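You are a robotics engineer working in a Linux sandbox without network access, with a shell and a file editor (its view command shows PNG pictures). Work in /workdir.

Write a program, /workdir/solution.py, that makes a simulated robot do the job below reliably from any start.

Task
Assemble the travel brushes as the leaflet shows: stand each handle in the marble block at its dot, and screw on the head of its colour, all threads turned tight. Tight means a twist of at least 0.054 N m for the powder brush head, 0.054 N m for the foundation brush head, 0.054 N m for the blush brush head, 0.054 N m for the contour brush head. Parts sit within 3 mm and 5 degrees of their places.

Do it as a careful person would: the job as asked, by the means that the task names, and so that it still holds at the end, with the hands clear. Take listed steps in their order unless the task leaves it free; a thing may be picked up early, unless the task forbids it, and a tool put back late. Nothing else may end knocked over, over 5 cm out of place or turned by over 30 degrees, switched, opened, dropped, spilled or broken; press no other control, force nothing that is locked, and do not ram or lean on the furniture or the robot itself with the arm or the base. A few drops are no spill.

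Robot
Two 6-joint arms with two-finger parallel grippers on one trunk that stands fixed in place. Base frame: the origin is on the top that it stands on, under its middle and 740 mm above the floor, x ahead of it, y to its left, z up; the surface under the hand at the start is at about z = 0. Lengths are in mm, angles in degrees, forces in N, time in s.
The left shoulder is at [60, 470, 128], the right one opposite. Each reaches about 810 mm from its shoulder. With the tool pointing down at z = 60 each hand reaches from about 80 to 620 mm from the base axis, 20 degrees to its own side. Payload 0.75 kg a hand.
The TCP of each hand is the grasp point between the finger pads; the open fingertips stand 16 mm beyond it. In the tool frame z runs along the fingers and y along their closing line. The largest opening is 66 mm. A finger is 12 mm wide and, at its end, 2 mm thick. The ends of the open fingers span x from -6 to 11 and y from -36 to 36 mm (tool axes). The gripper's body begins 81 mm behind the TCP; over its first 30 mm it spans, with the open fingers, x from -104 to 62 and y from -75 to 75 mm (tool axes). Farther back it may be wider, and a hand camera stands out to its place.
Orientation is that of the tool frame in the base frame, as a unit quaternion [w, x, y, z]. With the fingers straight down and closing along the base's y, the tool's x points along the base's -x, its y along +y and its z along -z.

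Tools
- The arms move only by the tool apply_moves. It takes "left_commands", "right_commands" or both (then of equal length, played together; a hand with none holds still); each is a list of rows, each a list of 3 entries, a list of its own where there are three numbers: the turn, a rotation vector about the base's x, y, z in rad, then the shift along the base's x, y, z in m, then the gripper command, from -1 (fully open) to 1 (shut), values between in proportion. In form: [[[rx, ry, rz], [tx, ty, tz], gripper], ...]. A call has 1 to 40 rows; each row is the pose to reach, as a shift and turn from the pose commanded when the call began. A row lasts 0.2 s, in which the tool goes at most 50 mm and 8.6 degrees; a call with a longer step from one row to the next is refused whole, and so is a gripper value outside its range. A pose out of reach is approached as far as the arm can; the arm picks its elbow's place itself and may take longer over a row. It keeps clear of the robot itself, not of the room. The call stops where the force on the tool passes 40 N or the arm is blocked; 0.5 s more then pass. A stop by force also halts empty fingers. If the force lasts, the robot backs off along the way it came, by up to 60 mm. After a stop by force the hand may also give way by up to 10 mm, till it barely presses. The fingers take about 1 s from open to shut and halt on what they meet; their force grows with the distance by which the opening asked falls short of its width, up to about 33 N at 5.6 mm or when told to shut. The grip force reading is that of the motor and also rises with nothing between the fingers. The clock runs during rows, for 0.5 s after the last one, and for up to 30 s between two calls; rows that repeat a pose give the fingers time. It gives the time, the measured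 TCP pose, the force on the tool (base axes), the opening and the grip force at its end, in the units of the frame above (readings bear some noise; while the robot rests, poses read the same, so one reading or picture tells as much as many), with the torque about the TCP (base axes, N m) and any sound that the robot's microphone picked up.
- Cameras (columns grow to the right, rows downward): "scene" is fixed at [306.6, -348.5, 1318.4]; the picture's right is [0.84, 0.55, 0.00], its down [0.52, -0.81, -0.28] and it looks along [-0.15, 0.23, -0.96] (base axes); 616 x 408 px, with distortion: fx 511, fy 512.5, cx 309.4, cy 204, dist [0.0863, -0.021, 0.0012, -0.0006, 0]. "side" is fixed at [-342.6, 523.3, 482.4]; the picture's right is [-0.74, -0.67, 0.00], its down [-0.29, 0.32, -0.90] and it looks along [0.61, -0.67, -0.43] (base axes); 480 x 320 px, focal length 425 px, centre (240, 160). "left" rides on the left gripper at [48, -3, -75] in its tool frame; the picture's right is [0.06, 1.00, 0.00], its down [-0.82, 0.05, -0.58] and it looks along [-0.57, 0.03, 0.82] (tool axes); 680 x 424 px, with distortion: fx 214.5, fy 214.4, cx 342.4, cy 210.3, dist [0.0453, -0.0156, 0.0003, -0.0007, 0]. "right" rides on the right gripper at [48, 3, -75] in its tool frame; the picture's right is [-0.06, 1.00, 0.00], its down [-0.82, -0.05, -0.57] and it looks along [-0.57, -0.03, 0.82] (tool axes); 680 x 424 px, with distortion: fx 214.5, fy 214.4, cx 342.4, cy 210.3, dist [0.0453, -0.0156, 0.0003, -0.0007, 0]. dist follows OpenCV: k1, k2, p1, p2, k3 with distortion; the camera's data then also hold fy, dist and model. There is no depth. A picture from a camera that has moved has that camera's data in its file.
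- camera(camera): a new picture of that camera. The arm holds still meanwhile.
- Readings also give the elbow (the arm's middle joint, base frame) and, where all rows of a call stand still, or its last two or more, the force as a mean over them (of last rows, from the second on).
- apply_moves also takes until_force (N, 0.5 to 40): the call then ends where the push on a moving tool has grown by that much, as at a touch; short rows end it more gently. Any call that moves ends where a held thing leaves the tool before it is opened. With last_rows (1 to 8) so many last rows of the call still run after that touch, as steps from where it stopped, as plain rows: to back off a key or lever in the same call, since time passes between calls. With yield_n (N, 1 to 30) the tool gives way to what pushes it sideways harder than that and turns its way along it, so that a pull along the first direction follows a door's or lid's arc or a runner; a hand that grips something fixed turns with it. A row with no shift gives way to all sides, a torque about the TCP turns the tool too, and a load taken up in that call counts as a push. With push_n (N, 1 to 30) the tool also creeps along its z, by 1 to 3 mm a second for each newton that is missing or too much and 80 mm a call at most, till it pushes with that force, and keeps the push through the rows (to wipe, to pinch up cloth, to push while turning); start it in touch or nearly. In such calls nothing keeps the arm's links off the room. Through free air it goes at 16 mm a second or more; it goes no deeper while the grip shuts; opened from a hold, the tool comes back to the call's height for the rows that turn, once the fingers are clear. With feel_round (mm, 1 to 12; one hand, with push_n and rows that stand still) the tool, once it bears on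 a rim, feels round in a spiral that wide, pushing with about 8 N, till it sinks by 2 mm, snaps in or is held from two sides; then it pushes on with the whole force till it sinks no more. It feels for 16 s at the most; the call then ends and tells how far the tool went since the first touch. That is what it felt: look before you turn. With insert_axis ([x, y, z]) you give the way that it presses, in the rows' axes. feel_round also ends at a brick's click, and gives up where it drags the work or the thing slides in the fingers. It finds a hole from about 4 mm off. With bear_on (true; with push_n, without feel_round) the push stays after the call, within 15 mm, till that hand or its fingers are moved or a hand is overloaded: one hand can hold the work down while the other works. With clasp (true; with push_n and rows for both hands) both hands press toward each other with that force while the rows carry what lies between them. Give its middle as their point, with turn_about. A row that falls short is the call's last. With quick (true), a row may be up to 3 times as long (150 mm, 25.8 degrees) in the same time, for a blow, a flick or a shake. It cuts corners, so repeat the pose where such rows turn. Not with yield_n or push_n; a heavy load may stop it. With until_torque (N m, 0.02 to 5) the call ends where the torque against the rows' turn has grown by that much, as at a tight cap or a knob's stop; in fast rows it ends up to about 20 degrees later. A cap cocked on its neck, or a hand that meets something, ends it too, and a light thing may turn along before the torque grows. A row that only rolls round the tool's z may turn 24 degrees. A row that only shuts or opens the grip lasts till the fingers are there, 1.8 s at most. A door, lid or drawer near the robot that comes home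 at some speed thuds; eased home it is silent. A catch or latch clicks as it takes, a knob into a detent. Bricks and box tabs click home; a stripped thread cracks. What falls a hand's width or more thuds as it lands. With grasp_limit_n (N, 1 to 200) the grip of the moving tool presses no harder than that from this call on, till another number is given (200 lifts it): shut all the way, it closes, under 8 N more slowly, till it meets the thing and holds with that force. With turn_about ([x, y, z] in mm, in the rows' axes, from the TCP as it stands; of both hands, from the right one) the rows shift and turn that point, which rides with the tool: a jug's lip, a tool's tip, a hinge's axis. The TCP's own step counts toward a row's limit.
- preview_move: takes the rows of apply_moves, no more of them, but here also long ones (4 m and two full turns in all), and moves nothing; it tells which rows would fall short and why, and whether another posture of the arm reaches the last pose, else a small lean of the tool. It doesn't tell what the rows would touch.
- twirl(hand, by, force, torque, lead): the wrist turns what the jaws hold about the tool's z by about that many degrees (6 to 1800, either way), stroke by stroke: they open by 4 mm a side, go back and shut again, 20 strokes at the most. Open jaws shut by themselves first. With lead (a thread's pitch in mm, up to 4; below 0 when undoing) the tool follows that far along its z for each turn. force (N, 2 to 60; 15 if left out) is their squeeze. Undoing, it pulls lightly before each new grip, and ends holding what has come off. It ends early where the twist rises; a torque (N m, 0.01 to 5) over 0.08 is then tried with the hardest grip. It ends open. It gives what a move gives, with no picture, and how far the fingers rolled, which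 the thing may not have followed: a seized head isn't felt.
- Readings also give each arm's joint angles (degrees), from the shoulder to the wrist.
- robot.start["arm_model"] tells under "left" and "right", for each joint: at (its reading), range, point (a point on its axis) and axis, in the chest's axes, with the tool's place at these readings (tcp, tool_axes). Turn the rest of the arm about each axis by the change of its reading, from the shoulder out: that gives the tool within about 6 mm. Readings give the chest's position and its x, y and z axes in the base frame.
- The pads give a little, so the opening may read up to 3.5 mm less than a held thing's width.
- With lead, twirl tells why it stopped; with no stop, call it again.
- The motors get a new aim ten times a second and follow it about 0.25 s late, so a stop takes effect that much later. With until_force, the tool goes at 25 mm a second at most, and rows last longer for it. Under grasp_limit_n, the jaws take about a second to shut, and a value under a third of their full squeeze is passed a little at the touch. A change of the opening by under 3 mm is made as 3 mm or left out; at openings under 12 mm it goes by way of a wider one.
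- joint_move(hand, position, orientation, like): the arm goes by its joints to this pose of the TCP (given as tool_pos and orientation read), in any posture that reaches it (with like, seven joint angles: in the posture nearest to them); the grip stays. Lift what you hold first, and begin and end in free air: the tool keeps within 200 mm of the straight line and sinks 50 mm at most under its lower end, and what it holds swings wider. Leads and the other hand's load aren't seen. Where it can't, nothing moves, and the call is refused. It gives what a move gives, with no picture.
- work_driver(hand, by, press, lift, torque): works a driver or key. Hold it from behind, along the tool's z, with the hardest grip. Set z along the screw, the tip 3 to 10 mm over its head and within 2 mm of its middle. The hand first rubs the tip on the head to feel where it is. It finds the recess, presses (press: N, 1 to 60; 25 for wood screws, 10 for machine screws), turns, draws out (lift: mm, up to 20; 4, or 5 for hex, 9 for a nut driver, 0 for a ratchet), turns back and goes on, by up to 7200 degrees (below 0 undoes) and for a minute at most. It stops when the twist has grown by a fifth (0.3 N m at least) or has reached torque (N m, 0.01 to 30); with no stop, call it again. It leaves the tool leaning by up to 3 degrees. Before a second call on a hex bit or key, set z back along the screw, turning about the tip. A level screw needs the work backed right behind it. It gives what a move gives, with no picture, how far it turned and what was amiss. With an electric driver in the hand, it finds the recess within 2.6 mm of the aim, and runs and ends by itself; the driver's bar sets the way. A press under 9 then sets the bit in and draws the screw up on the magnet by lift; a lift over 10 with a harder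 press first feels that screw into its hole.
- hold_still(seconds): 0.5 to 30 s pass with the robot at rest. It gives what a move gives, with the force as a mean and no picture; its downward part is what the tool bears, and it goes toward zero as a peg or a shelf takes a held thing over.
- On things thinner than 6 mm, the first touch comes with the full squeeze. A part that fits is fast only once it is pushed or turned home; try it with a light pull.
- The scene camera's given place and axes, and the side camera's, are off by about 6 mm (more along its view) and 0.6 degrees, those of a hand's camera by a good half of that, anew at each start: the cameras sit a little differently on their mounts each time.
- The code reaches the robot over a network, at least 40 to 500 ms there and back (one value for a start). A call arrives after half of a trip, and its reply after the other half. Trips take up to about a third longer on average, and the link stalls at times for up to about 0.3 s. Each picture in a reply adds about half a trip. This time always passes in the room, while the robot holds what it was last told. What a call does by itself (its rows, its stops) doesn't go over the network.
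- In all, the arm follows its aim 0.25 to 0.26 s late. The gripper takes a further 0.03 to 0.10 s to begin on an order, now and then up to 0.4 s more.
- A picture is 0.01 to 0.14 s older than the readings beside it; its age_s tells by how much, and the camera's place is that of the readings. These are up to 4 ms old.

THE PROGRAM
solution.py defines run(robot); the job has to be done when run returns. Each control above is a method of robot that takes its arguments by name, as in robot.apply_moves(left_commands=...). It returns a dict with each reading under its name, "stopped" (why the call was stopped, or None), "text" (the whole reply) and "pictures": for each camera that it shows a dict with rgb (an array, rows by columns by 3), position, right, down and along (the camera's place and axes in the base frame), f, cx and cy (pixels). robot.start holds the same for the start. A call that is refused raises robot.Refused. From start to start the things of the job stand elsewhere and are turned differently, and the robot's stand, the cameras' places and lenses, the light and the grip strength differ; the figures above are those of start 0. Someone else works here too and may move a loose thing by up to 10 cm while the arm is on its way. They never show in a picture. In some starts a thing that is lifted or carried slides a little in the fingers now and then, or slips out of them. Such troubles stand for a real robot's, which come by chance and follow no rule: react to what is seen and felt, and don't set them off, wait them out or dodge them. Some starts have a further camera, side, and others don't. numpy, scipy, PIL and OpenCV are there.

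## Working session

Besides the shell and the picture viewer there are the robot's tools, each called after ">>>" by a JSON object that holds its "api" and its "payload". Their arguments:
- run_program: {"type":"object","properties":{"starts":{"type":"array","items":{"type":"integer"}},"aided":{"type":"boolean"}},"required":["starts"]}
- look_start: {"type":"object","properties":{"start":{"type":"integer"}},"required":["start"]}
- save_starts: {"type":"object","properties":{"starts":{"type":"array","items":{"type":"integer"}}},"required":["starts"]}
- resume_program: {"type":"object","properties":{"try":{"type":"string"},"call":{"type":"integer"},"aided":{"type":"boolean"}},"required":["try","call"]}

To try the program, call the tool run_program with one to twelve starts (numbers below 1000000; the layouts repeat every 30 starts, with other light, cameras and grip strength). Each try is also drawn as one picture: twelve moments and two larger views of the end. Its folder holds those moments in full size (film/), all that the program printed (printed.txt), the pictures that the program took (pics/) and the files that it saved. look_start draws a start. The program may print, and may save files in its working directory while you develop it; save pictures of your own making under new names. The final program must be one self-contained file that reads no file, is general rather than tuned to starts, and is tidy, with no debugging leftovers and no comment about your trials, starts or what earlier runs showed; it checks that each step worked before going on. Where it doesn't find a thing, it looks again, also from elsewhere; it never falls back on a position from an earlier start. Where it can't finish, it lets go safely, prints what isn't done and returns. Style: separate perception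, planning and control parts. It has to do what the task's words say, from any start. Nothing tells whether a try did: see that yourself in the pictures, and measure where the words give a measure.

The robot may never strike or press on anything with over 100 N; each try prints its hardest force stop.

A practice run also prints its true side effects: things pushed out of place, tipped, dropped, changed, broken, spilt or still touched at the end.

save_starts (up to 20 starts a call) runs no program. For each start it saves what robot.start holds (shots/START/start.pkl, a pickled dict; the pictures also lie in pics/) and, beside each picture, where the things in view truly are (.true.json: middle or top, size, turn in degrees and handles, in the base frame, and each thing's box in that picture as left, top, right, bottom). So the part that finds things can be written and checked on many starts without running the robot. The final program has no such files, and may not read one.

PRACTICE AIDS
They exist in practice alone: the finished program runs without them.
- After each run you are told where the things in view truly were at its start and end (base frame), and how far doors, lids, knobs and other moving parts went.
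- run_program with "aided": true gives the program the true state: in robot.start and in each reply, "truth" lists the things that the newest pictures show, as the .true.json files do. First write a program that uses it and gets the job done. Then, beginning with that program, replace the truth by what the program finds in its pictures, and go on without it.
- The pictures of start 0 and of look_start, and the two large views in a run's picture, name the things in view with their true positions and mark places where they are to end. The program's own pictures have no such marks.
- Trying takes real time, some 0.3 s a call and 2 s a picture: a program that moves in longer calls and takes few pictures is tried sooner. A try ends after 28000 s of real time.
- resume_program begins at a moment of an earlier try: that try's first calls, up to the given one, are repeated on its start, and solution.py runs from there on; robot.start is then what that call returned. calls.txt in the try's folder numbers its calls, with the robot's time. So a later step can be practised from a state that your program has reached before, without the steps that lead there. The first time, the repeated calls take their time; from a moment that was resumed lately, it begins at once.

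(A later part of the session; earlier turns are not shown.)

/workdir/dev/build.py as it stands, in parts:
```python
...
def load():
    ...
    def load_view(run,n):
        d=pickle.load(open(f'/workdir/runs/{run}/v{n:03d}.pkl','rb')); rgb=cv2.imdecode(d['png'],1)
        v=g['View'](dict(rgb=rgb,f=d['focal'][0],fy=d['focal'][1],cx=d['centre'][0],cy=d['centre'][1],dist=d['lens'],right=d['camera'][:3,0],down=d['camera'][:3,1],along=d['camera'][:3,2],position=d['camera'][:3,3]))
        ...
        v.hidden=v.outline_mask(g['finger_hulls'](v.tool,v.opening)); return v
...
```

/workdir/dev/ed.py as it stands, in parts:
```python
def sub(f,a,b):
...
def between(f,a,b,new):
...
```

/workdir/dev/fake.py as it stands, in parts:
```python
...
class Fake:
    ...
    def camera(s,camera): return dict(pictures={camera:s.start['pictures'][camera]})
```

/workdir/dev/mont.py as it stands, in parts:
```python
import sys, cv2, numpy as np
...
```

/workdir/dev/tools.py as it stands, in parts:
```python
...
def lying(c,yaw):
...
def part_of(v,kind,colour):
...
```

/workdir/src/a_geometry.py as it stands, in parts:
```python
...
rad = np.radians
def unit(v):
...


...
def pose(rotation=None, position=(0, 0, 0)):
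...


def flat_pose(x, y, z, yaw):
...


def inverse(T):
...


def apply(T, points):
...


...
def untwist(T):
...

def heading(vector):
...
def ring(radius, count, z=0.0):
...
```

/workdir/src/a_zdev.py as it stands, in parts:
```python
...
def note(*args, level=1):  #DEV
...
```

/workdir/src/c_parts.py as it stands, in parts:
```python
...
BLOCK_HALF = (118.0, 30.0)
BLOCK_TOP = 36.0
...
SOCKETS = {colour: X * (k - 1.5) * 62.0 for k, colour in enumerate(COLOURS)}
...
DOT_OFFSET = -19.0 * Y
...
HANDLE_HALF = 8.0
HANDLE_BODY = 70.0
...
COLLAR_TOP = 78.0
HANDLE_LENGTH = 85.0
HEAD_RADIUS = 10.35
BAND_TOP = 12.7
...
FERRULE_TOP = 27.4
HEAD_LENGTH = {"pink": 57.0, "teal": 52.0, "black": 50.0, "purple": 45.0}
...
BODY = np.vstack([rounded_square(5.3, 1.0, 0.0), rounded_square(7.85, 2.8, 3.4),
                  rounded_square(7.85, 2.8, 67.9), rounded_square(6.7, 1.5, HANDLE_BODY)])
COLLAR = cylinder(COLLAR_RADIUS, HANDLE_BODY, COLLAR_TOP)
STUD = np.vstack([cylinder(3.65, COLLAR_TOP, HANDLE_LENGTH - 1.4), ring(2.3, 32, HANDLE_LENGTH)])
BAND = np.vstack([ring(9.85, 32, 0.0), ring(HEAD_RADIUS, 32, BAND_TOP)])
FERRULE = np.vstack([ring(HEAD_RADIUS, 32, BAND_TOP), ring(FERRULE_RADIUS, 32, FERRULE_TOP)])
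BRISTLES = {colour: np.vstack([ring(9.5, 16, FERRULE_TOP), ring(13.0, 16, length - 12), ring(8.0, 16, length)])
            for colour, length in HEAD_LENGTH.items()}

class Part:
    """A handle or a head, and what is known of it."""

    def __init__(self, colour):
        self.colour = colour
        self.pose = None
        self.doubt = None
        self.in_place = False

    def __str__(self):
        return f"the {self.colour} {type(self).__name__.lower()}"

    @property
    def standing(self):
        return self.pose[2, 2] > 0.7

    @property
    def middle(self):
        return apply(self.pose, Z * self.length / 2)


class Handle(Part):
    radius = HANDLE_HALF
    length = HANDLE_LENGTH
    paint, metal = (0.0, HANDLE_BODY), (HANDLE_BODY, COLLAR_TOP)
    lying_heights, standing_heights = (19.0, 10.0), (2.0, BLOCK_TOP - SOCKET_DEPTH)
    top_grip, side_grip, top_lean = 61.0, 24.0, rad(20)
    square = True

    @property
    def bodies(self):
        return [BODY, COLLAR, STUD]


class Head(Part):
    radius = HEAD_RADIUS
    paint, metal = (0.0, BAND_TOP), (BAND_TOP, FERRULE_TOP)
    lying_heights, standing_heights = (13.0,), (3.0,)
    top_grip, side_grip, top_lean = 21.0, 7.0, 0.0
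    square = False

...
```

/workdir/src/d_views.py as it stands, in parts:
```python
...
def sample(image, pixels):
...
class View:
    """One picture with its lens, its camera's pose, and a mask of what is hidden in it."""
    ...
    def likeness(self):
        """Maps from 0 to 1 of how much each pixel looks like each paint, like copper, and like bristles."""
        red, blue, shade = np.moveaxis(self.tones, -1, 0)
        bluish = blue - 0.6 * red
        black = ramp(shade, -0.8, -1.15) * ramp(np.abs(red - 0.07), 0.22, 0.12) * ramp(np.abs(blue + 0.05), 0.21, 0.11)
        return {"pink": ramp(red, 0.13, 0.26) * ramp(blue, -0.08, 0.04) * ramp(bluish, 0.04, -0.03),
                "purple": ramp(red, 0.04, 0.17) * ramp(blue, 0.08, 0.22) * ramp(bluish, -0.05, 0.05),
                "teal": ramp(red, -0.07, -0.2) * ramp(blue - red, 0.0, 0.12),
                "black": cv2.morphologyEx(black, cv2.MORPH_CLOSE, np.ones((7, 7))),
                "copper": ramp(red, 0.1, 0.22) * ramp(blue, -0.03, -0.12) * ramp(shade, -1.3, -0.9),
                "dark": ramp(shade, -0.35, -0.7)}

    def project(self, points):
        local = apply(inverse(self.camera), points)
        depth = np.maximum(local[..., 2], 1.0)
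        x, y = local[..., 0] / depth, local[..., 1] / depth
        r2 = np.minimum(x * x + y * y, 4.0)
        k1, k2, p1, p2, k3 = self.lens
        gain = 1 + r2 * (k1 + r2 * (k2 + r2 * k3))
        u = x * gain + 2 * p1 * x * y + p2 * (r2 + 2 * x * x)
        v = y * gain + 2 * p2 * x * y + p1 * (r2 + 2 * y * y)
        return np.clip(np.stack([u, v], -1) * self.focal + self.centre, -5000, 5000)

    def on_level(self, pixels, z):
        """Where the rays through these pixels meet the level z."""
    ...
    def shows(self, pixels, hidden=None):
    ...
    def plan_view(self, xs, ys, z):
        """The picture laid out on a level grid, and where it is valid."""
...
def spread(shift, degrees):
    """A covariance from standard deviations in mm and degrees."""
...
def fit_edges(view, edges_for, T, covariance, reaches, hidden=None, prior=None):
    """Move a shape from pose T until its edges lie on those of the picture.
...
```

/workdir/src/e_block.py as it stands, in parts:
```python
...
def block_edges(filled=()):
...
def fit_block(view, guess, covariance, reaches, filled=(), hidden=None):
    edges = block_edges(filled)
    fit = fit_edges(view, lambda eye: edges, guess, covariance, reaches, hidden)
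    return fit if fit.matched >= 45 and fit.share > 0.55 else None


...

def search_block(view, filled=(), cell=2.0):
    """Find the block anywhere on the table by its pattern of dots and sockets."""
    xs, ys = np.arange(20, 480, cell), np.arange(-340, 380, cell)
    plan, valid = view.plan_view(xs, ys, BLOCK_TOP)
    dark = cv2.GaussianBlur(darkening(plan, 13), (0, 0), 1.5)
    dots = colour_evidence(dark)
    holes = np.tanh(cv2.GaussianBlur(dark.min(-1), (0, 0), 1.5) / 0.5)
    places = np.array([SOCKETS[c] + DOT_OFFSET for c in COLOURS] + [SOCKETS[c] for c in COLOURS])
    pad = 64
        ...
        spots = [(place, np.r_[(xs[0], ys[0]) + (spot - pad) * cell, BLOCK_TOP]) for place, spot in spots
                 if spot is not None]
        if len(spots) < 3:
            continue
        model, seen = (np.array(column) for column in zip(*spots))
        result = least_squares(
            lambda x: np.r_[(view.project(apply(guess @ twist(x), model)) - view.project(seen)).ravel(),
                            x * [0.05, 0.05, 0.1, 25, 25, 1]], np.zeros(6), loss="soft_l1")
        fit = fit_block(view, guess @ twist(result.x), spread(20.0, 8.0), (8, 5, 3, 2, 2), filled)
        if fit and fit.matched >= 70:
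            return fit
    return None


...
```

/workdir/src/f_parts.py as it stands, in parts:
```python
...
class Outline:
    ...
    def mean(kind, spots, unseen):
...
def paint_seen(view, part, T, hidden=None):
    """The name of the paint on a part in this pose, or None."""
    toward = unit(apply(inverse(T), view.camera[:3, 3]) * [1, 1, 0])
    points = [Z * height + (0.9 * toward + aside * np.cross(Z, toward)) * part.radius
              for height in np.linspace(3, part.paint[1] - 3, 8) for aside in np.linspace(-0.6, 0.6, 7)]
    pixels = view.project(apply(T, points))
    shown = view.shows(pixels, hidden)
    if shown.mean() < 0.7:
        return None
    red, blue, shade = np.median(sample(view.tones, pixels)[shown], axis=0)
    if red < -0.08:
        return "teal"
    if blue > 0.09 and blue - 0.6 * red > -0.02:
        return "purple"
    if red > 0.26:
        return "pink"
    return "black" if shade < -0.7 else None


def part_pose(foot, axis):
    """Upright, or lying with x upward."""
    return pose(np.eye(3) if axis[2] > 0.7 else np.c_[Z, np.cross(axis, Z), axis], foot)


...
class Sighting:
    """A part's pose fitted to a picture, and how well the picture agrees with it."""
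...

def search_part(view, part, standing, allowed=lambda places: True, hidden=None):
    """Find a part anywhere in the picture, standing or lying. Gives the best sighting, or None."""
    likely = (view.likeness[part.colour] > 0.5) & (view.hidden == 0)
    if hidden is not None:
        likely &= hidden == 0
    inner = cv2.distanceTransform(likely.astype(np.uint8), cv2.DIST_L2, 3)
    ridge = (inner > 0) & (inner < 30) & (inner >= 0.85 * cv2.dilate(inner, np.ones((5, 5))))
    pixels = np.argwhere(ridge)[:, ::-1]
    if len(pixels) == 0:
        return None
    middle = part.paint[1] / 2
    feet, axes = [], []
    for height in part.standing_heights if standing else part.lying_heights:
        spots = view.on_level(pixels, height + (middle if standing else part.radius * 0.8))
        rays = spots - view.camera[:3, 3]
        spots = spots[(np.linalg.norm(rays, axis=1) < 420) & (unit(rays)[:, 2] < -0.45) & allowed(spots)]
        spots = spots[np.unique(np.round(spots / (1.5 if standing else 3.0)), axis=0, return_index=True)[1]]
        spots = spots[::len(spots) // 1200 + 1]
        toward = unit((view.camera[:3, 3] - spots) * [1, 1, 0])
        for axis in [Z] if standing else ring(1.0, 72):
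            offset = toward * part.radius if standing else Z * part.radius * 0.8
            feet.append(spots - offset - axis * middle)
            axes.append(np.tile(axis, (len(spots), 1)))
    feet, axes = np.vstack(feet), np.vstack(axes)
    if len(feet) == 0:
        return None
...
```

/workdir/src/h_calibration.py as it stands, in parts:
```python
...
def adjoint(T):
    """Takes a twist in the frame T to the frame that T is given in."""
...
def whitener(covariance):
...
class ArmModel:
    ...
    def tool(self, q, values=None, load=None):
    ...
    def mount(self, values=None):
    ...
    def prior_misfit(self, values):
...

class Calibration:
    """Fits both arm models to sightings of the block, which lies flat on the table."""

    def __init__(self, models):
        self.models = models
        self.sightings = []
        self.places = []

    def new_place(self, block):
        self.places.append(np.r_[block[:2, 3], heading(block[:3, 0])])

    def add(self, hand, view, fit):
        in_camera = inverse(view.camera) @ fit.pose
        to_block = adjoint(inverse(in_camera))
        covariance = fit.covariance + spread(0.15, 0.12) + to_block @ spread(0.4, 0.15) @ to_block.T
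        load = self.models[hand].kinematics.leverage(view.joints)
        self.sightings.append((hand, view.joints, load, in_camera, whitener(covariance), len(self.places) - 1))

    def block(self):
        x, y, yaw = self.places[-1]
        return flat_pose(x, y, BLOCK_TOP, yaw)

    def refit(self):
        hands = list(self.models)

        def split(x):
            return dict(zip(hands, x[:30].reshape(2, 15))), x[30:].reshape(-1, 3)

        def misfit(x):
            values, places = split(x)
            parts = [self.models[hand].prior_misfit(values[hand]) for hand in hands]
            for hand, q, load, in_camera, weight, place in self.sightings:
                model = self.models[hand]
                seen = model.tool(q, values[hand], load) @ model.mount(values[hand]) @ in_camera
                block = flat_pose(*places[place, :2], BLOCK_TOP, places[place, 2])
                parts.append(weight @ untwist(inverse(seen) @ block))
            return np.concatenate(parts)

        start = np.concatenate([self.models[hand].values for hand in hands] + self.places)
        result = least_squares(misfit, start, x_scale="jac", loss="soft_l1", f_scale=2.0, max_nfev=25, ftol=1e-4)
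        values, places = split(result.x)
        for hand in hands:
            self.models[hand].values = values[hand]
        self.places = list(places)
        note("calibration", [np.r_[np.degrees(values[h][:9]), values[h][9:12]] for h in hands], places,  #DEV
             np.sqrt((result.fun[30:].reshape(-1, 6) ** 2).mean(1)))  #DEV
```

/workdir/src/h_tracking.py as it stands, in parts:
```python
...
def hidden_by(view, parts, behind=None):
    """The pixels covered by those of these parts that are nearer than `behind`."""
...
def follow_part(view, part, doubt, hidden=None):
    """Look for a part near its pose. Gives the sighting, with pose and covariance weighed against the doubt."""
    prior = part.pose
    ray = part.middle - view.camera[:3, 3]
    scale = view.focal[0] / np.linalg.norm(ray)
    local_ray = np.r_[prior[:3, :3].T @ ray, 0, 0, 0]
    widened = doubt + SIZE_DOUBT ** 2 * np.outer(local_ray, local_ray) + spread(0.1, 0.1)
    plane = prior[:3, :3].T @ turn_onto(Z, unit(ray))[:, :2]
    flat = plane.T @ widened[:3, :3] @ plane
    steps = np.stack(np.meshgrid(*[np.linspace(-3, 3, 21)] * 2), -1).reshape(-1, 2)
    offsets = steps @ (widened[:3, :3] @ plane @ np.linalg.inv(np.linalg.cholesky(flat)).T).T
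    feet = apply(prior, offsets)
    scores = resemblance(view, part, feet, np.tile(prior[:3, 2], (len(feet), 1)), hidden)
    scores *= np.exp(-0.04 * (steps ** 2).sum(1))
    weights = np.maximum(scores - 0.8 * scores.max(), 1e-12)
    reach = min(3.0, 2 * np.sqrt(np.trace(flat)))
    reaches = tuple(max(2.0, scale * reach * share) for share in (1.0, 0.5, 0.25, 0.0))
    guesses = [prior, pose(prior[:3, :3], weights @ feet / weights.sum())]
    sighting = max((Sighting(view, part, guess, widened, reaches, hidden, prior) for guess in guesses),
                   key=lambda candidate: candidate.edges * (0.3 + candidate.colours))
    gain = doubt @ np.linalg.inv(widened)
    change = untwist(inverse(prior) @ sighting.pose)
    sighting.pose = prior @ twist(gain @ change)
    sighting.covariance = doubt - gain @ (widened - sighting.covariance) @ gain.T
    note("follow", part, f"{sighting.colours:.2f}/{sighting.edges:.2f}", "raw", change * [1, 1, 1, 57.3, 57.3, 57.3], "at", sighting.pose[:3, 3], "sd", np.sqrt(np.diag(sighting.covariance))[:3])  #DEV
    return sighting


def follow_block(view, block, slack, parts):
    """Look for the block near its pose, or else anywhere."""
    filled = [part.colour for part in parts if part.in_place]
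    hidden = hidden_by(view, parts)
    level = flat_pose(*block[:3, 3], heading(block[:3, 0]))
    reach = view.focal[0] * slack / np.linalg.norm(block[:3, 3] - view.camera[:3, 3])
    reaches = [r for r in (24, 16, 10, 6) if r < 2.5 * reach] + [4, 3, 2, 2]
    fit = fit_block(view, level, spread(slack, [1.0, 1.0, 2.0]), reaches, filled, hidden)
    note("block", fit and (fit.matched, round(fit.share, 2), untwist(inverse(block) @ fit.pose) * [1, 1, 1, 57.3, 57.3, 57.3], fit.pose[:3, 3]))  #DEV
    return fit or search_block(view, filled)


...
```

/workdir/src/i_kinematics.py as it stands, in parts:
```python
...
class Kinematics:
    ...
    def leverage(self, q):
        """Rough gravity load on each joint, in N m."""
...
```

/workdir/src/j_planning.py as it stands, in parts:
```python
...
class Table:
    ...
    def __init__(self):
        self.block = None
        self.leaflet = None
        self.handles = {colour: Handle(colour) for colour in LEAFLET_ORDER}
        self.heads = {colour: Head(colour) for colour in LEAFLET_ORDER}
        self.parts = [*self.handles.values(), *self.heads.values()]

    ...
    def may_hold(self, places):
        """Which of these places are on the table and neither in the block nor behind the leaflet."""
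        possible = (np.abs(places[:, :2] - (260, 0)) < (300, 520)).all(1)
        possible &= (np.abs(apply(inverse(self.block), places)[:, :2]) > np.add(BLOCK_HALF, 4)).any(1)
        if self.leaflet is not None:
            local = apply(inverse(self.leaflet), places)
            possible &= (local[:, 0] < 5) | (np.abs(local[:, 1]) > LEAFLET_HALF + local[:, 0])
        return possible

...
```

View /workdir/view/m.png

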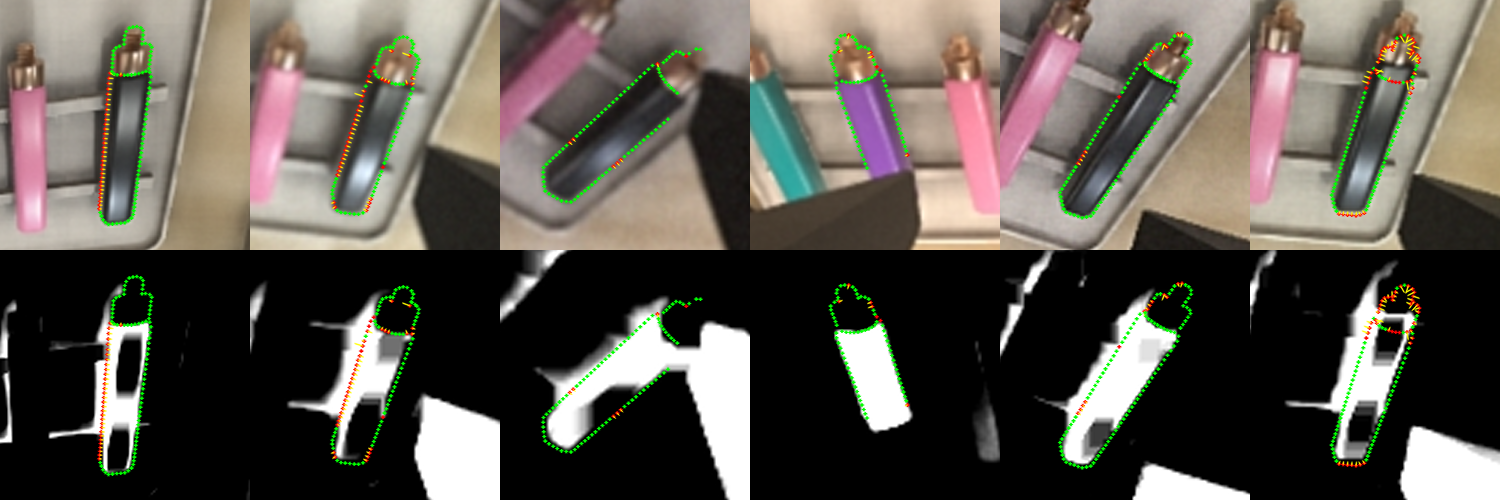

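```bash
cd /workdir && ls runs/009_start3/pics | head -12; cat >> src/g_table.py <<'E'


def bare_spots(view, cell=5.0):
    """Places between the arms, each with the radius of the bare wood around it."""
    xs, ys = np.arange(20, 420, cell), np.arange(-240, 280, cell)
    plan, valid = view.plan_view(xs, ys, 0.0)
    level = np.log(plan + 0.01) / 2.2
    tones = np.dstack([level[..., 0] - level[..., 1], level[..., 2] - level[..., 1], level[..., 1]])
    warm = valid & (tones[..., 1] <= np.percentile(tones[..., 1], 50))
    off = np.abs(tones - np.median(tones[warm], axis=0)) / [0.07, 0.11, 0.5]
    bare = np.pad(valid & (off.max(-1) < 1), 1).astype(np.uint8)
    radii = cv2.distanceTransform(bare, cv2.DIST_L2, 5)[1:-1, 1:-1] * cell
    return np.stack([*np.meshgrid(xs, ys), np.zeros_like(radii)], -1).reshape(-1, 3), radii.ravel()
E
python3 - <<'E'
import sys; sys.path.insert(0,'dev')
from tools import *
ims=[]
for s in (1,3,6,11,13,17,19,20,24,28):
    f=sorted(glob.glob(f'runs/009_start{s}/pics/*scene*.png'))[-1]; d=json.load(open(f[:-4]+'.json')); d['rgb']=cv2.imread(f)[...,::-1]
    v=View(d); p,r=bare_spots(v); r=r.reshape(104,80)
    plan,valid=v.plan_view(np.arange(20,420,5.),np.arange(-240,280,5.),0); im=(plan**(1/2.2)*255).astype(np.uint8)[...,::-1]
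    m=np.dstack([np.clip(r*4,0,255),(r>0)*90,(r>=35)*255]).astype(np.uint8)
    ims.append(cv2.resize(np.vstack([im,m]),None,fx=2,fy=2))
cv2.imwrite('view/m.png',np.hstack(ims))
E
```

```text
000_left.json
000_left.png
000_right.json
000_right.png
000_scene.json
000_scene.png
000_side.json
000_side.png
003_left.json
003_left.png
007_right.json
007_right.png
```

View /workdir/view/m.png

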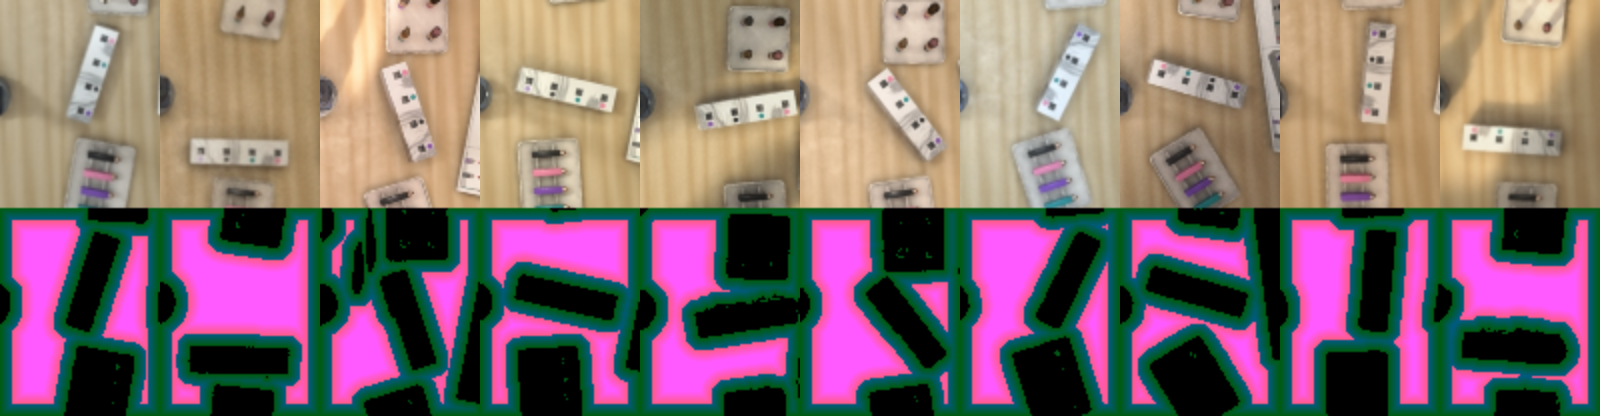

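```bash
cd /workdir && grep -E "^[0-9]+     " runs/022_start20/log.txt | cut -c1-200; python3 - <<'E'
import json,glob
t=json.load(open('/workdir/shots/20/pics/000_scene.true.json'))
print([ (x['name'],x['yaw']) for x in t['things']]); print([k for k in t])
E
ls runs/022_start20 | head -30; grep -h TRUE runs/018_start*/log.txt | head -20
```

```text
333      ([179.0, -39.0, 116.0], -8.0, 0, [90.0, 142.0]) ([179.0, -39.0, 51.0], -164.0, 0, [8.0, 93.0])
345      ([177.0, -38.0, 117.0], 34.0, 1, [91.0, 144.0]) ([178.0, -39.0, 53.0], -165.0, 1, [10.0, 96.0])
360      ([177.0, -37.0, 116.0], 76.0, 2, [89.0, 142.0]) ([178.0, -39.0, 52.0], -165.0, 2, [10.0, 95.0])
372      ([177.0, -38.0, 115.0], 117.0, 2, [88.0, 141.0]) ([178.0, -39.0, 52.0], -165.0, 2, [10.0, 95.0])
382      ([178.0, -41.0, 113.0], -8.0, 1, [87.0, 140.0]) ([179.0, -40.0, 51.0], -165.0, 1, [9.0, 94.0])
392      ([179.0, -40.0, 112.0], -12.0, 0, [86.0, 139.0]) ([179.0, -39.0, 51.0], -168.0, 0, [8.0, 93.0])
405      ([178.0, -40.0, 112.0], -12.0, 1, [86.0, 139.0]) ([179.0, -39.0, 51.0], -168.0, 1, [8.0, 93.0])
410      ([179.0, -40.0, 112.0], -5.0, 0, [86.0, 139.0]) ([179.0, -39.0, 51.0], -161.0, 0, [8.0, 93.0])
415      ([179.0, -40.0, 112.0], -4.0, 0, [86.0, 139.0]) ([179.0, -39.0, 51.0], -161.0, 0, [8.0, 93.0])
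419      ([179.0, -39.0, 112.0], -4.0, 0, [86.0, 139.0]) ([179.0, -39.0, 51.0], -161.0, 0, [8.0, 93.0])
424      ([179.0, -39.0, 112.0], -4.0, 0, [86.0, 139.0]) ([179.0, -39.0, 51.0], -161.0, 0, [8.0, 93.0])
428      ([180.0, -39.0, 112.0], 5.0, 0, [86.0, 139.0]) ([179.0, -39.0, 50.0], -160.0, 0, [8.0, 93.0])
432      ([180.0, -39.0, 112.0], 17.0, 1, [86.0, 139.0]) ([179.0, -39.0, 51.0], -161.0, 1, [8.0, 93.0])
calls.txt
ck_tight.pkl
film
film.png
log.txt
moves.pkl
pics
printed.txt
solution.py
v046.pkl
v047.pkl
v048.pkl
v049.pkl
v050.pkl
296  TRUE the teal handle [179.0, -39.0, 51.0] -164.0 0 [8.0, 93.0]
322  TRUE the teal head [180.0, -40.0, 127.0] -8.0 1 [100.0, 153.0]
322  TRUE the teal handle [179.0, -39.0, 51.0] -164.0 0 [8.0, 93.0]
324  TRUE the teal head [180.0, -39.0, 120.0] -8.0 1 [94.0, 147.0]
324  TRUE the teal handle [179.0, -39.0, 51.0] -164.0 0 [8.0, 93.0]
355  TRUE the teal head [179.0, -39.0, 116.0] 160.0 0 [90.0, 142.0]
355  TRUE the teal handle [179.0, -39.0, 51.0] -167.0 0 [8.0, 93.0]
358  TRUE the teal head [179.0, -39.0, 116.0] 160.0 0 [90.0, 142.0]
358  TRUE the teal handle [179.0, -39.0, 51.0] -167.0 0 [8.0, 93.0]
355  TRUE the teal handle [188.0, -34.0, 51.0] -160.0 0 [8.0, 93.0]
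393  TRUE the teal head [188.0, -35.0, 127.0] -4.0 1 [101.0, 154.0]
393  TRUE the teal handle [188.0, -34.0, 51.0] -160.0 0 [8.0, 93.0]
397  TRUE the teal head [189.0, -34.0, 120.0] -3.0 1 [93.0, 146.0]
397  TRUE the teal handle [188.0, -34.0, 51.0] -160.0 0 [8.0, 93.0]
468  TRUE the teal head [189.0, -35.0, 116.0] 167.0 0 [89.0, 142.0]
468  TRUE the teal handle [189.0, -35.0, 51.0] -160.0 0 [8.0, 93.0]
538  TRUE the teal head [188.0, -34.0, 116.0] 167.0 0 [89.0, 142.0]
538  TRUE the teal handle [188.0, -34.0, 51.0] -160.0 0 [8.0, 93.0]
634  TRUE the teal head [188.0, -35.0, 116.0] 148.0 0 [89.0, 142.0]
634  TRUE the teal handle [188.0, -35.0, 51.0] -160.0 0 [8.0, 93.0]Traceback (most recent call last):
  File "<stdin>", line 3, in <module>
KeyError: 'yaw'
```

```bash
cd /workdir && mkdir -p old && cp -r src old/src_ctx3 && grep -h -A1 calibration runs/009_start{1,3,6}/log.txt runs/018*/log.txt | grep -o "\]\] .*$" | cut -c1-150 | head; grep -h "calibration" runs/018_start9/log.txt | cut -c1-700; cat dev/exp6.py | head -30
```

```text
]] [0.91 0.57 0.82 0.56 0.96 0.3 ]
]] [0.93 0.59 0.86 0.74 0.91 0.35 0.67 0.38 1.64 0.43 0.28 0.47]
]] [0.59 0.52 0.85 1.11 0.55]
]] [0.6  0.62 0.88 1.11 0.54 0.29 0.48 0.35 0.88]
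]] [0.55 0.46 0.73 0.31 1.02 0.16]
]] [0.57 0.45 0.7  0.23 1.06 0.18 0.65 0.8  1.37 0.63 1.02 0.3 ]
]] [0.37 0.61 0.38 0.37 0.89 0.74]
]] [0.69 0.75 0.44 0.44 0.84 0.83 0.81 0.87 0.78 1.91 0.35 1.11]
]] [0.49 0.84 0.32 0.51 0.67 0.89]
]] [0.48 0.84 0.32 0.53 0.67 0.88 0.88 1.2  0.84 1.76 0.73 0.9 ]
36  calibration [array([-0.  ,  0.32, -0.8 ,  0.57,  0.95,  3.24, -0.03,  0.  ,  0.18,  0.06,  0.1 , -0.01]), array([ 0., -0., -0.,  0., -0., -0.,  0., -0.,  0., -0.,  0., -0.])] [[215.44 -26.14   0.35]] [0.49 0.84 0.32 0.51 0.67 0.89]
67  calibration [array([ 0.18,  0.34, -0.82,  0.57,  0.95,  3.2 , -0.03,  0.  ,  0.19,  0.06,  0.11, -0.01]), array([ 1.21,  0.46,  0.1 , -4.81,  0.82,  2.38, -0.09,  0.01, -0.11,  0.26,  0.11,  0.17])] [[213.86 -26.7    0.34]] [0.48 0.84 0.32 0.53 0.67 0.88 0.88 1.2  0.84 1.76 0.73 0.9 ]
def brief(r): return ' '.join(l for l in r['text'].split('\n') if not l.startswith(('left_','right_','chest','truth','time')))[:400]
def heads(job):
    L,R=job.arms; head=job.table.heads['teal']
    job.take_upright(R,head,rad(30),48,[(62,50),(50,0)]); R.move(backed(R.tool,70)); job.see_held(R,R.look())
    yaw=job.set_head(R); checkpoint(job,'head'); state(job,R,head,'hover'); R.look()
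    R.move(job.over_stud(R,yaw,-4),step=2,rest=2); state(job,R,head,'pressed'); R.look()
    for k in range(6):
        r=job.robot.twirl(hand='right',lead=1.25,by=360); R.read(r)
        note('TWIRL',r['stopped'],'|',brief(r)); state(job,R,head,'twirled'); R.look()
        if r['stopped']: break
    R.grip=1-2*34/66; R.take_aim()
    R.held=None; head.in_place=True; R.move(backed(R.tool,65),step=15); R.grip=-1.; R.look(); state(job,R,head,'left')
def run1(robot):
    if robot.start['time']>1: return heads(restore(robot,SAVED))
    job=Job(Counting(robot)); job.get_bearings(); from_truth(job)
    L,R=job.arms; h=job.table.handles['teal']
    job.take_lying(L,h); job.hand_over(L,R); yaw=job.hover(R); checkpoint(job,'hover'); rng=np.random.default_rng(1)
    for k in range(12):
        view=R.look(); job.see_held(R,view); job.see_block(view,1.5)
        e=np.r_[rng.normal(0,.7,2),0]; job.table.block=job.table.block@pose(None,e)
        if k<9: note('TRIAL',e,job.enter_socket(R,yaw))
        else:
            R.move(job.seat_pose(R,yaw,3,1.5),step=6)
            r=job.robot.apply_moves(right_commands=[[[0,0,0],[0,0,0],1.]]*2,push_n=8,feel_round=4,insert_axis=[0,0,-1]); R.read(r); note('FEEL',e,r['stopped'],brief(r),job.butt_place(R)); R.take_aim()
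        if job.butt_place(R)[2]<-3: R.move(job.seat_pose(R,yaw,-2,0,TILT*.5),step=5)
        R.move(job.seat_pose(R,yaw,14,-2,TILT),step=5)
    job.stand_handle(R); job.park(R); checkpoint(job,'teal'); heads(job)
```

```bash
cd /workdir && ls src old && cat src/g_table.py | tail -15 && grep -n "paint_seen" src/*.py
```

```text
old:
src_ctx3

src:
a_geometry.py
a_zdev.py
c_parts.py
d_views.py
e_block.py
f_parts.py
g_table.py
h_calibration.py
h_tracking.py
i_kinematics.py
j_planning.py
k_grips.py
m_arm.py
n_job.py
    note("leaflet", best, scores.max())  #DEV
    return flat_pose(*best[:2], 0.0, best[2]) if scores.max() > 0.12 else None


def bare_spots(view, cell=5.0):
    """Places between the arms, each with the radius of the bare wood around it."""
    xs, ys = np.arange(20, 420, cell), np.arange(-240, 280, cell)
    plan, valid = view.plan_view(xs, ys, 0.0)
    level = np.log(plan + 0.01) / 2.2
    tones = np.dstack([level[..., 0] - level[..., 1], level[..., 2] - level[..., 1], level[..., 1]])
    warm = valid & (tones[..., 1] <= np.percentile(tones[..., 1], 50))
    off = np.abs(tones - np.median(tones[warm], axis=0)) / [0.07, 0.11, 0.5]
    bare = np.pad(valid & (off.max(-1) < 1), 1).astype(np.uint8)
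    radii = cv2.distanceTransform(bare, cv2.DIST_L2, 5)[1:-1, 1:-1] * cell
    return np.stack([*np.meshgrid(xs, ys), np.zeros_like(radii)], -1).reshape(-1, 3), radii.ravel()
src/f_parts.py:113:def paint_seen(view, part, T, hidden=None):
src/f_parts.py:195:                 and paint_seen(view, part, sighting.pose, hidden) == part.colour]
```

```bash
cd /workdir
python3 - <<'E'
import sys; sys.path.insert(0,'dev')
from ed import *
# ---- paint naming goes to the view
sub('src/d_views.py','    def project(self, points):','''    def paint_at(self, points, hidden=None):
        """The name of the paint at these points, or None."""
        pixels = self.project(points)
        shown = self.shows(pixels, hidden)
        if shown.mean() < 0.7:
            return None
        red, blue, shade = np.median(sample(self.tones, pixels)[shown], axis=0)
        if red < -0.08:
            return "teal"
        if blue > 0.09 and blue - 0.6 * red > -0.02:
            return "purple"
        if red > 0.26 and blue > -0.1:
            return "pink"
        return "black" if shade < -0.7 and blue > -0.25 else None

    def project(self, points):''')
sub('src/d_views.py','np.ones((7, 7))','np.ones((9, 9))')
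between('src/f_parts.py','    pixels = view.project(apply(T, points))\n    shown','def part_pose','''    return view.paint_at(apply(T, points), hidden)


''')
between('src/f_parts.py','    for height in part.standing_heights','        spots = spots[np.unique','''    for height in part.standing_heights if standing else part.lying_heights:
        spots = view.on_level(pixels, height + (middle if standing else part.radius * 0.8))
        rays = spots - view.camera[:3, 3]
        near = (np.linalg.norm(rays, axis=1) < 420) & (unit(rays)[:, 2] < -0.45)
        spots = spots[near & allowed(spots * [1, 1, 0] + Z * height)]
''')
sub('src/f_parts.py','def search_part(view, part, standing, allowed=lambda places: True, hidden=None):\n    """Find a part anywhere in the picture, standing or lying. Gives the best sighting, or None."""\n    likely = (view.likeness[part.colour] > 0.5) & (view.hidden == 0)\n    if hidden is not None:\n        likely &= hidden == 0\n',
'def search_resting(view, part, standing, allowed, hidden):\n    """The best sighting of a part that stands, or else lies, at an allowed place in the picture; or None."""\n    likely = (view.likeness[part.colour] > 0.5) & (view.hidden == 0) & (hidden == 0)\n')
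open('src/f_parts.py','a').write('''

def search_part(view, part, allowed, hidden):
    """The best sighting of a part anywhere in the picture, or None. The way that it is packed counts as likelier."""
    usual, other = (search_resting(view, part, standing, allowed, hidden)
                    for standing in (part.packed_standing, not part.packed_standing))
    if other is None or other.merit < 0.4:
        return usual
    return usual if usual is not None and usual.edges + 0.05 > other.edges else other
''')
# ---- parts
between('src/c_parts.py','class Part:',None,'''class Part:
    """A handle or a head, and what is known of it."""

    def __init__(self, colour):
        self.colour = colour
        self.pose = None
        self.doubt = None
        self.last_place = None
        self.in_place = False
        self.done = False

    def __str__(self):
        return f"the {self.colour} {type(self).__name__.lower()}"

    @property
    def standing(self):
        return self.pose[2, 2] > 0.7

    @property
    def middle(self):
        return apply(self.pose, Z * self.length / 2)

    def forget(self):
        if self.pose is not None:
            self.last_place, self.pose = self.middle, None


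class Handle(Part):
    radius = HANDLE_HALF
    length = HANDLE_LENGTH
    paint, metal = (0.0, HANDLE_BODY), (HANDLE_BODY, COLLAR_TOP)
    lying_heights, standing_heights = (19.0, 10.0, BLOCK_TOP + 8), (2.0,)
    top_grip, passing_grip, side_grip, top_lean = 61.0, 61.0, 24.0, rad(20)
    square, packed_standing, packed_side = True, False, "left"

    @property
    def bodies(self):
        return [BODY, COLLAR, STUD]


class Head(Part):
    radius = HEAD_RADIUS
    paint, metal = (0.0, BAND_TOP), (BAND_TOP, FERRULE_TOP)
    lying_heights, standing_heights = (13.0, BLOCK_TOP + 11), (3.0, BLOCK_TOP + 1)
    top_grip, passing_grip, side_grip, top_lean = 21.0, 28.0, 4.0, 0.0
    square, packed_standing, packed_side = False, True, "right"

    @property
    def length(self):
        return HEAD_LENGTH[self.colour]

    @property
    def bodies(self):
        return [BAND, FERRULE, BRISTLES[self.colour]]
''')
# ---- block: dots must show their own colours
sub('src/e_block.py','''    return fit if fit.matched >= 45 and fit.share > 0.55 else None
''','''    dot = np.vstack([ring(1.5, 4), ring(3.5, 8)]) + DOT_OFFSET
    paints = {colour: view.paint_at(apply(fit.pose, socket + dot), hidden) for colour, socket in SOCKETS.items()}
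    agreement = sum(1 if paint == colour else -1 for colour, paint in paints.items() if paint is not None)
    return fit if fit.matched >= 45 and fit.share > 0.55 and agreement > 0 else None
''')
sub('src/e_block.py','def search_block(view, filled=(), cell=2.0):','def search_block(view, filled=(), hidden=None, cell=2.0):')
sub('src/e_block.py','(8, 5, 3, 2, 2), filled)','(8, 5, 3, 2, 2), filled, hidden)')
sub('src/h_tracking.py','return fit or search_block(view, filled)','return fit or search_block(view, filled, hidden)')
sub('src/h_tracking.py','''    guesses = [prior, pose(prior[:3, :3], weights @ feet / weights.sum())]
    sighting = max((Sighting(view, part, guess, widened, reaches, hidden, prior) for guess in guesses),
                   key=lambda candidate: candidate.edges * (0.3 + candidate.colours))
''','''
    def best_from(places):
        return max((Sighting(view, part, pose(prior[:3, :3], place), widened, reaches, hidden, prior)
                    for place in places), key=lambda candidate: candidate.edges * (0.3 + candidate.colours))

    sighting = best_from([prior[:3, 3], weights @ feet / weights.sum()])
    if sighting.edges < 0.7 and reach >= 3.0:
        sighting = best_from([sighting.pose[:3, 3], *feet.reshape(21, 21, 3)[4:17:3, 4:17:3].reshape(-1, 3)])
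''')
# ---- calibration with a block that may be moved meanwhile
between('src/h_calibration.py','class Calibration:',None,'''class Calibration:
    """Fits both arm models to sightings of the block, which lies flat on the table."""

    def __init__(self, models):
        self.models = models
        self.sightings = []
        self.moves = []
        self.block = None

    def add(self, hand, view, fit):
        in_camera = inverse(view.camera) @ fit.pose
        to_block = adjoint(inverse(in_camera))
        covariance = fit.covariance + spread(0.15, 0.12) + to_block @ spread(0.4, 0.15) @ to_block.T
        load = self.models[hand].kinematics.leverage(view.joints)
        self.sightings.append((hand, view.joints, load, in_camera, whitener(covariance)))

    def seen(self, index, values):
        hand, q, load, in_camera, _ = self.sightings[index]
        model, values = self.models[hand], values[list(self.models).index(hand)]
        return model.tool(q, values, load) @ model.mount(values) @ in_camera

    def fit(self, moves):
        """Fit the models, given the sightings before which the block was moved."""
        def misfit(x):
            values, places = x[:30].reshape(2, 15), x[30:].reshape(-1, 3)
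            parts = [model.prior_misfit(own) for model, own in zip(self.models.values(), values)]
            for index, sighting in enumerate(self.sightings):
                x, y, yaw = places[sum(index >= move for move in moves)]
                parts.append(sighting[-1] @ untwist(inverse(self.seen(index, values)) @ flat_pose(x, y, BLOCK_TOP, yaw)))
            return np.concatenate(parts)

        values = [model.values for model in self.models.values()]
        firsts = [self.seen(index, values) for index in [0, *moves]]
        start = np.concatenate(values + [[*T[:2, 3], heading(T[:3, 0])] for T in firsts])
        result = least_squares(misfit, start, x_scale="jac", loss="soft_l1", f_scale=2.0, max_nfev=25, ftol=1e-4)
        result.moves = moves
        return result

    def refit(self):
        best = self.fit(self.moves)
        if best.cost > 15 + 5 * len(self.sightings):
            splits = [self.fit(sorted([*self.moves, index])) for index in range(1, len(self.sightings))
                      if index not in self.moves]
            note("splits", best.cost, [round(r.cost) for r in splits])  #DEV
            best = min([best, *splits], key=lambda result: result.cost + 25 * len(result.moves))
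        for model, values in zip(self.models.values(), best.x[:30].reshape(2, 15)):
            model.values = values
        self.moves, self.block = best.moves, flat_pose(*best.x[-3:-1], BLOCK_TOP, best.x[-1])
        note("calibration", best.cost, best.moves, [np.r_[np.degrees(m.values[:9]), m.values[9:12]] for m in self.models.values()], best.x[30:],  #DEV
             np.sqrt((best.fun[30:].reshape(-1, 6) ** 2).mean(1)))  #DEV
''')
sub('src/j_planning.py','''        possible &= (np.abs(apply(inverse(self.block), places)[:, :2]) > np.add(BLOCK_HALF, 4)).any(1)
''','''        local = apply(inverse(self.block), places)
        possible &= (np.abs(local[:, :2]) < BLOCK_HALF).all(1) == (places[:, 2] > BLOCK_TOP)
''')
sub('src/j_planning.py','Which of these places are on the table and neither in the block nor behind the leaflet.','Which of these places are on the table or on the block, and not behind the leaflet.')
sub('src/j_planning.py','        self.leaflet = None\n','        self.leaflet = None\n        self.bare = None\n')
E
cat > dev/t_dots.py <<'E'
import sys; sys.path.insert(0,'/workdir/dev')
from tools import *
from collections import Counter
C=Counter()
for run in sorted(glob.glob('runs/009*')+glob.glob('runs/017*')+glob.glob('runs/018*')):
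    run=run[5:]; n=len(glob.glob(f'runs/{run}/v*.pkl'))
    for k in range(1,n+1):
        if run<'010' and k>12 or run>'010' and (k<13 or k%2): continue
        v=load_view(run,k)
        if run<'010':
            f=search_block(v)
            if not f: C['nofit']+=1; print(run,k,end='; '); continue
            T=f.pose; hid=None
        else:
            if v.hand!='right' or abs(v.tool[1,3]+80)<40 and v.tool[2,3]>200: continue
            ps=[part_of(v,a,b) for a,b,*_ in v.d['parts']]; hid=hidden_by(v,ps); e=block_edges([p.colour for p in ps if p.in_place])
            f=fit_edges(v,lambda _:e,v.d['block'],spread(5,1.5),(10,6,4,3,2,2),hid); T=f.pose
            if f.share<.55 or f.matched<45: continue
        dot=np.vstack([ring(1.5,4),ring(3.5,8)])+DOT_OFFSET
        for c,s in SOCKETS.items():
            P=apply(T,s+dot); vis=v.shows(v.project(P),hid).mean()>=.7
            if vis: C[run<'010',c,v.paint_at(P,hid)]+=1
print(C)
E
time python3 dev/t_dots.py
```

```text
009_start3 10; Counter({(True, 'teal', 'teal'): 115, (True, 'black', 'black'): 115, (True, 'pink', 'pink'): 90, (True, 'purple', 'purple'): 89, (False, 'black', 'black'): 41, (False, 'purple', 'purple'): 41, (False, 'pink', 'pink'): 40, (False, 'teal', 'teal'): 28, (True, 'pink', None): 4, (True, 'black', None): 3, 'nofit': 1, (True, 'purple', None): 1})
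real	0m28.068s
user	0m26.289s
sys	0m1.042s
```

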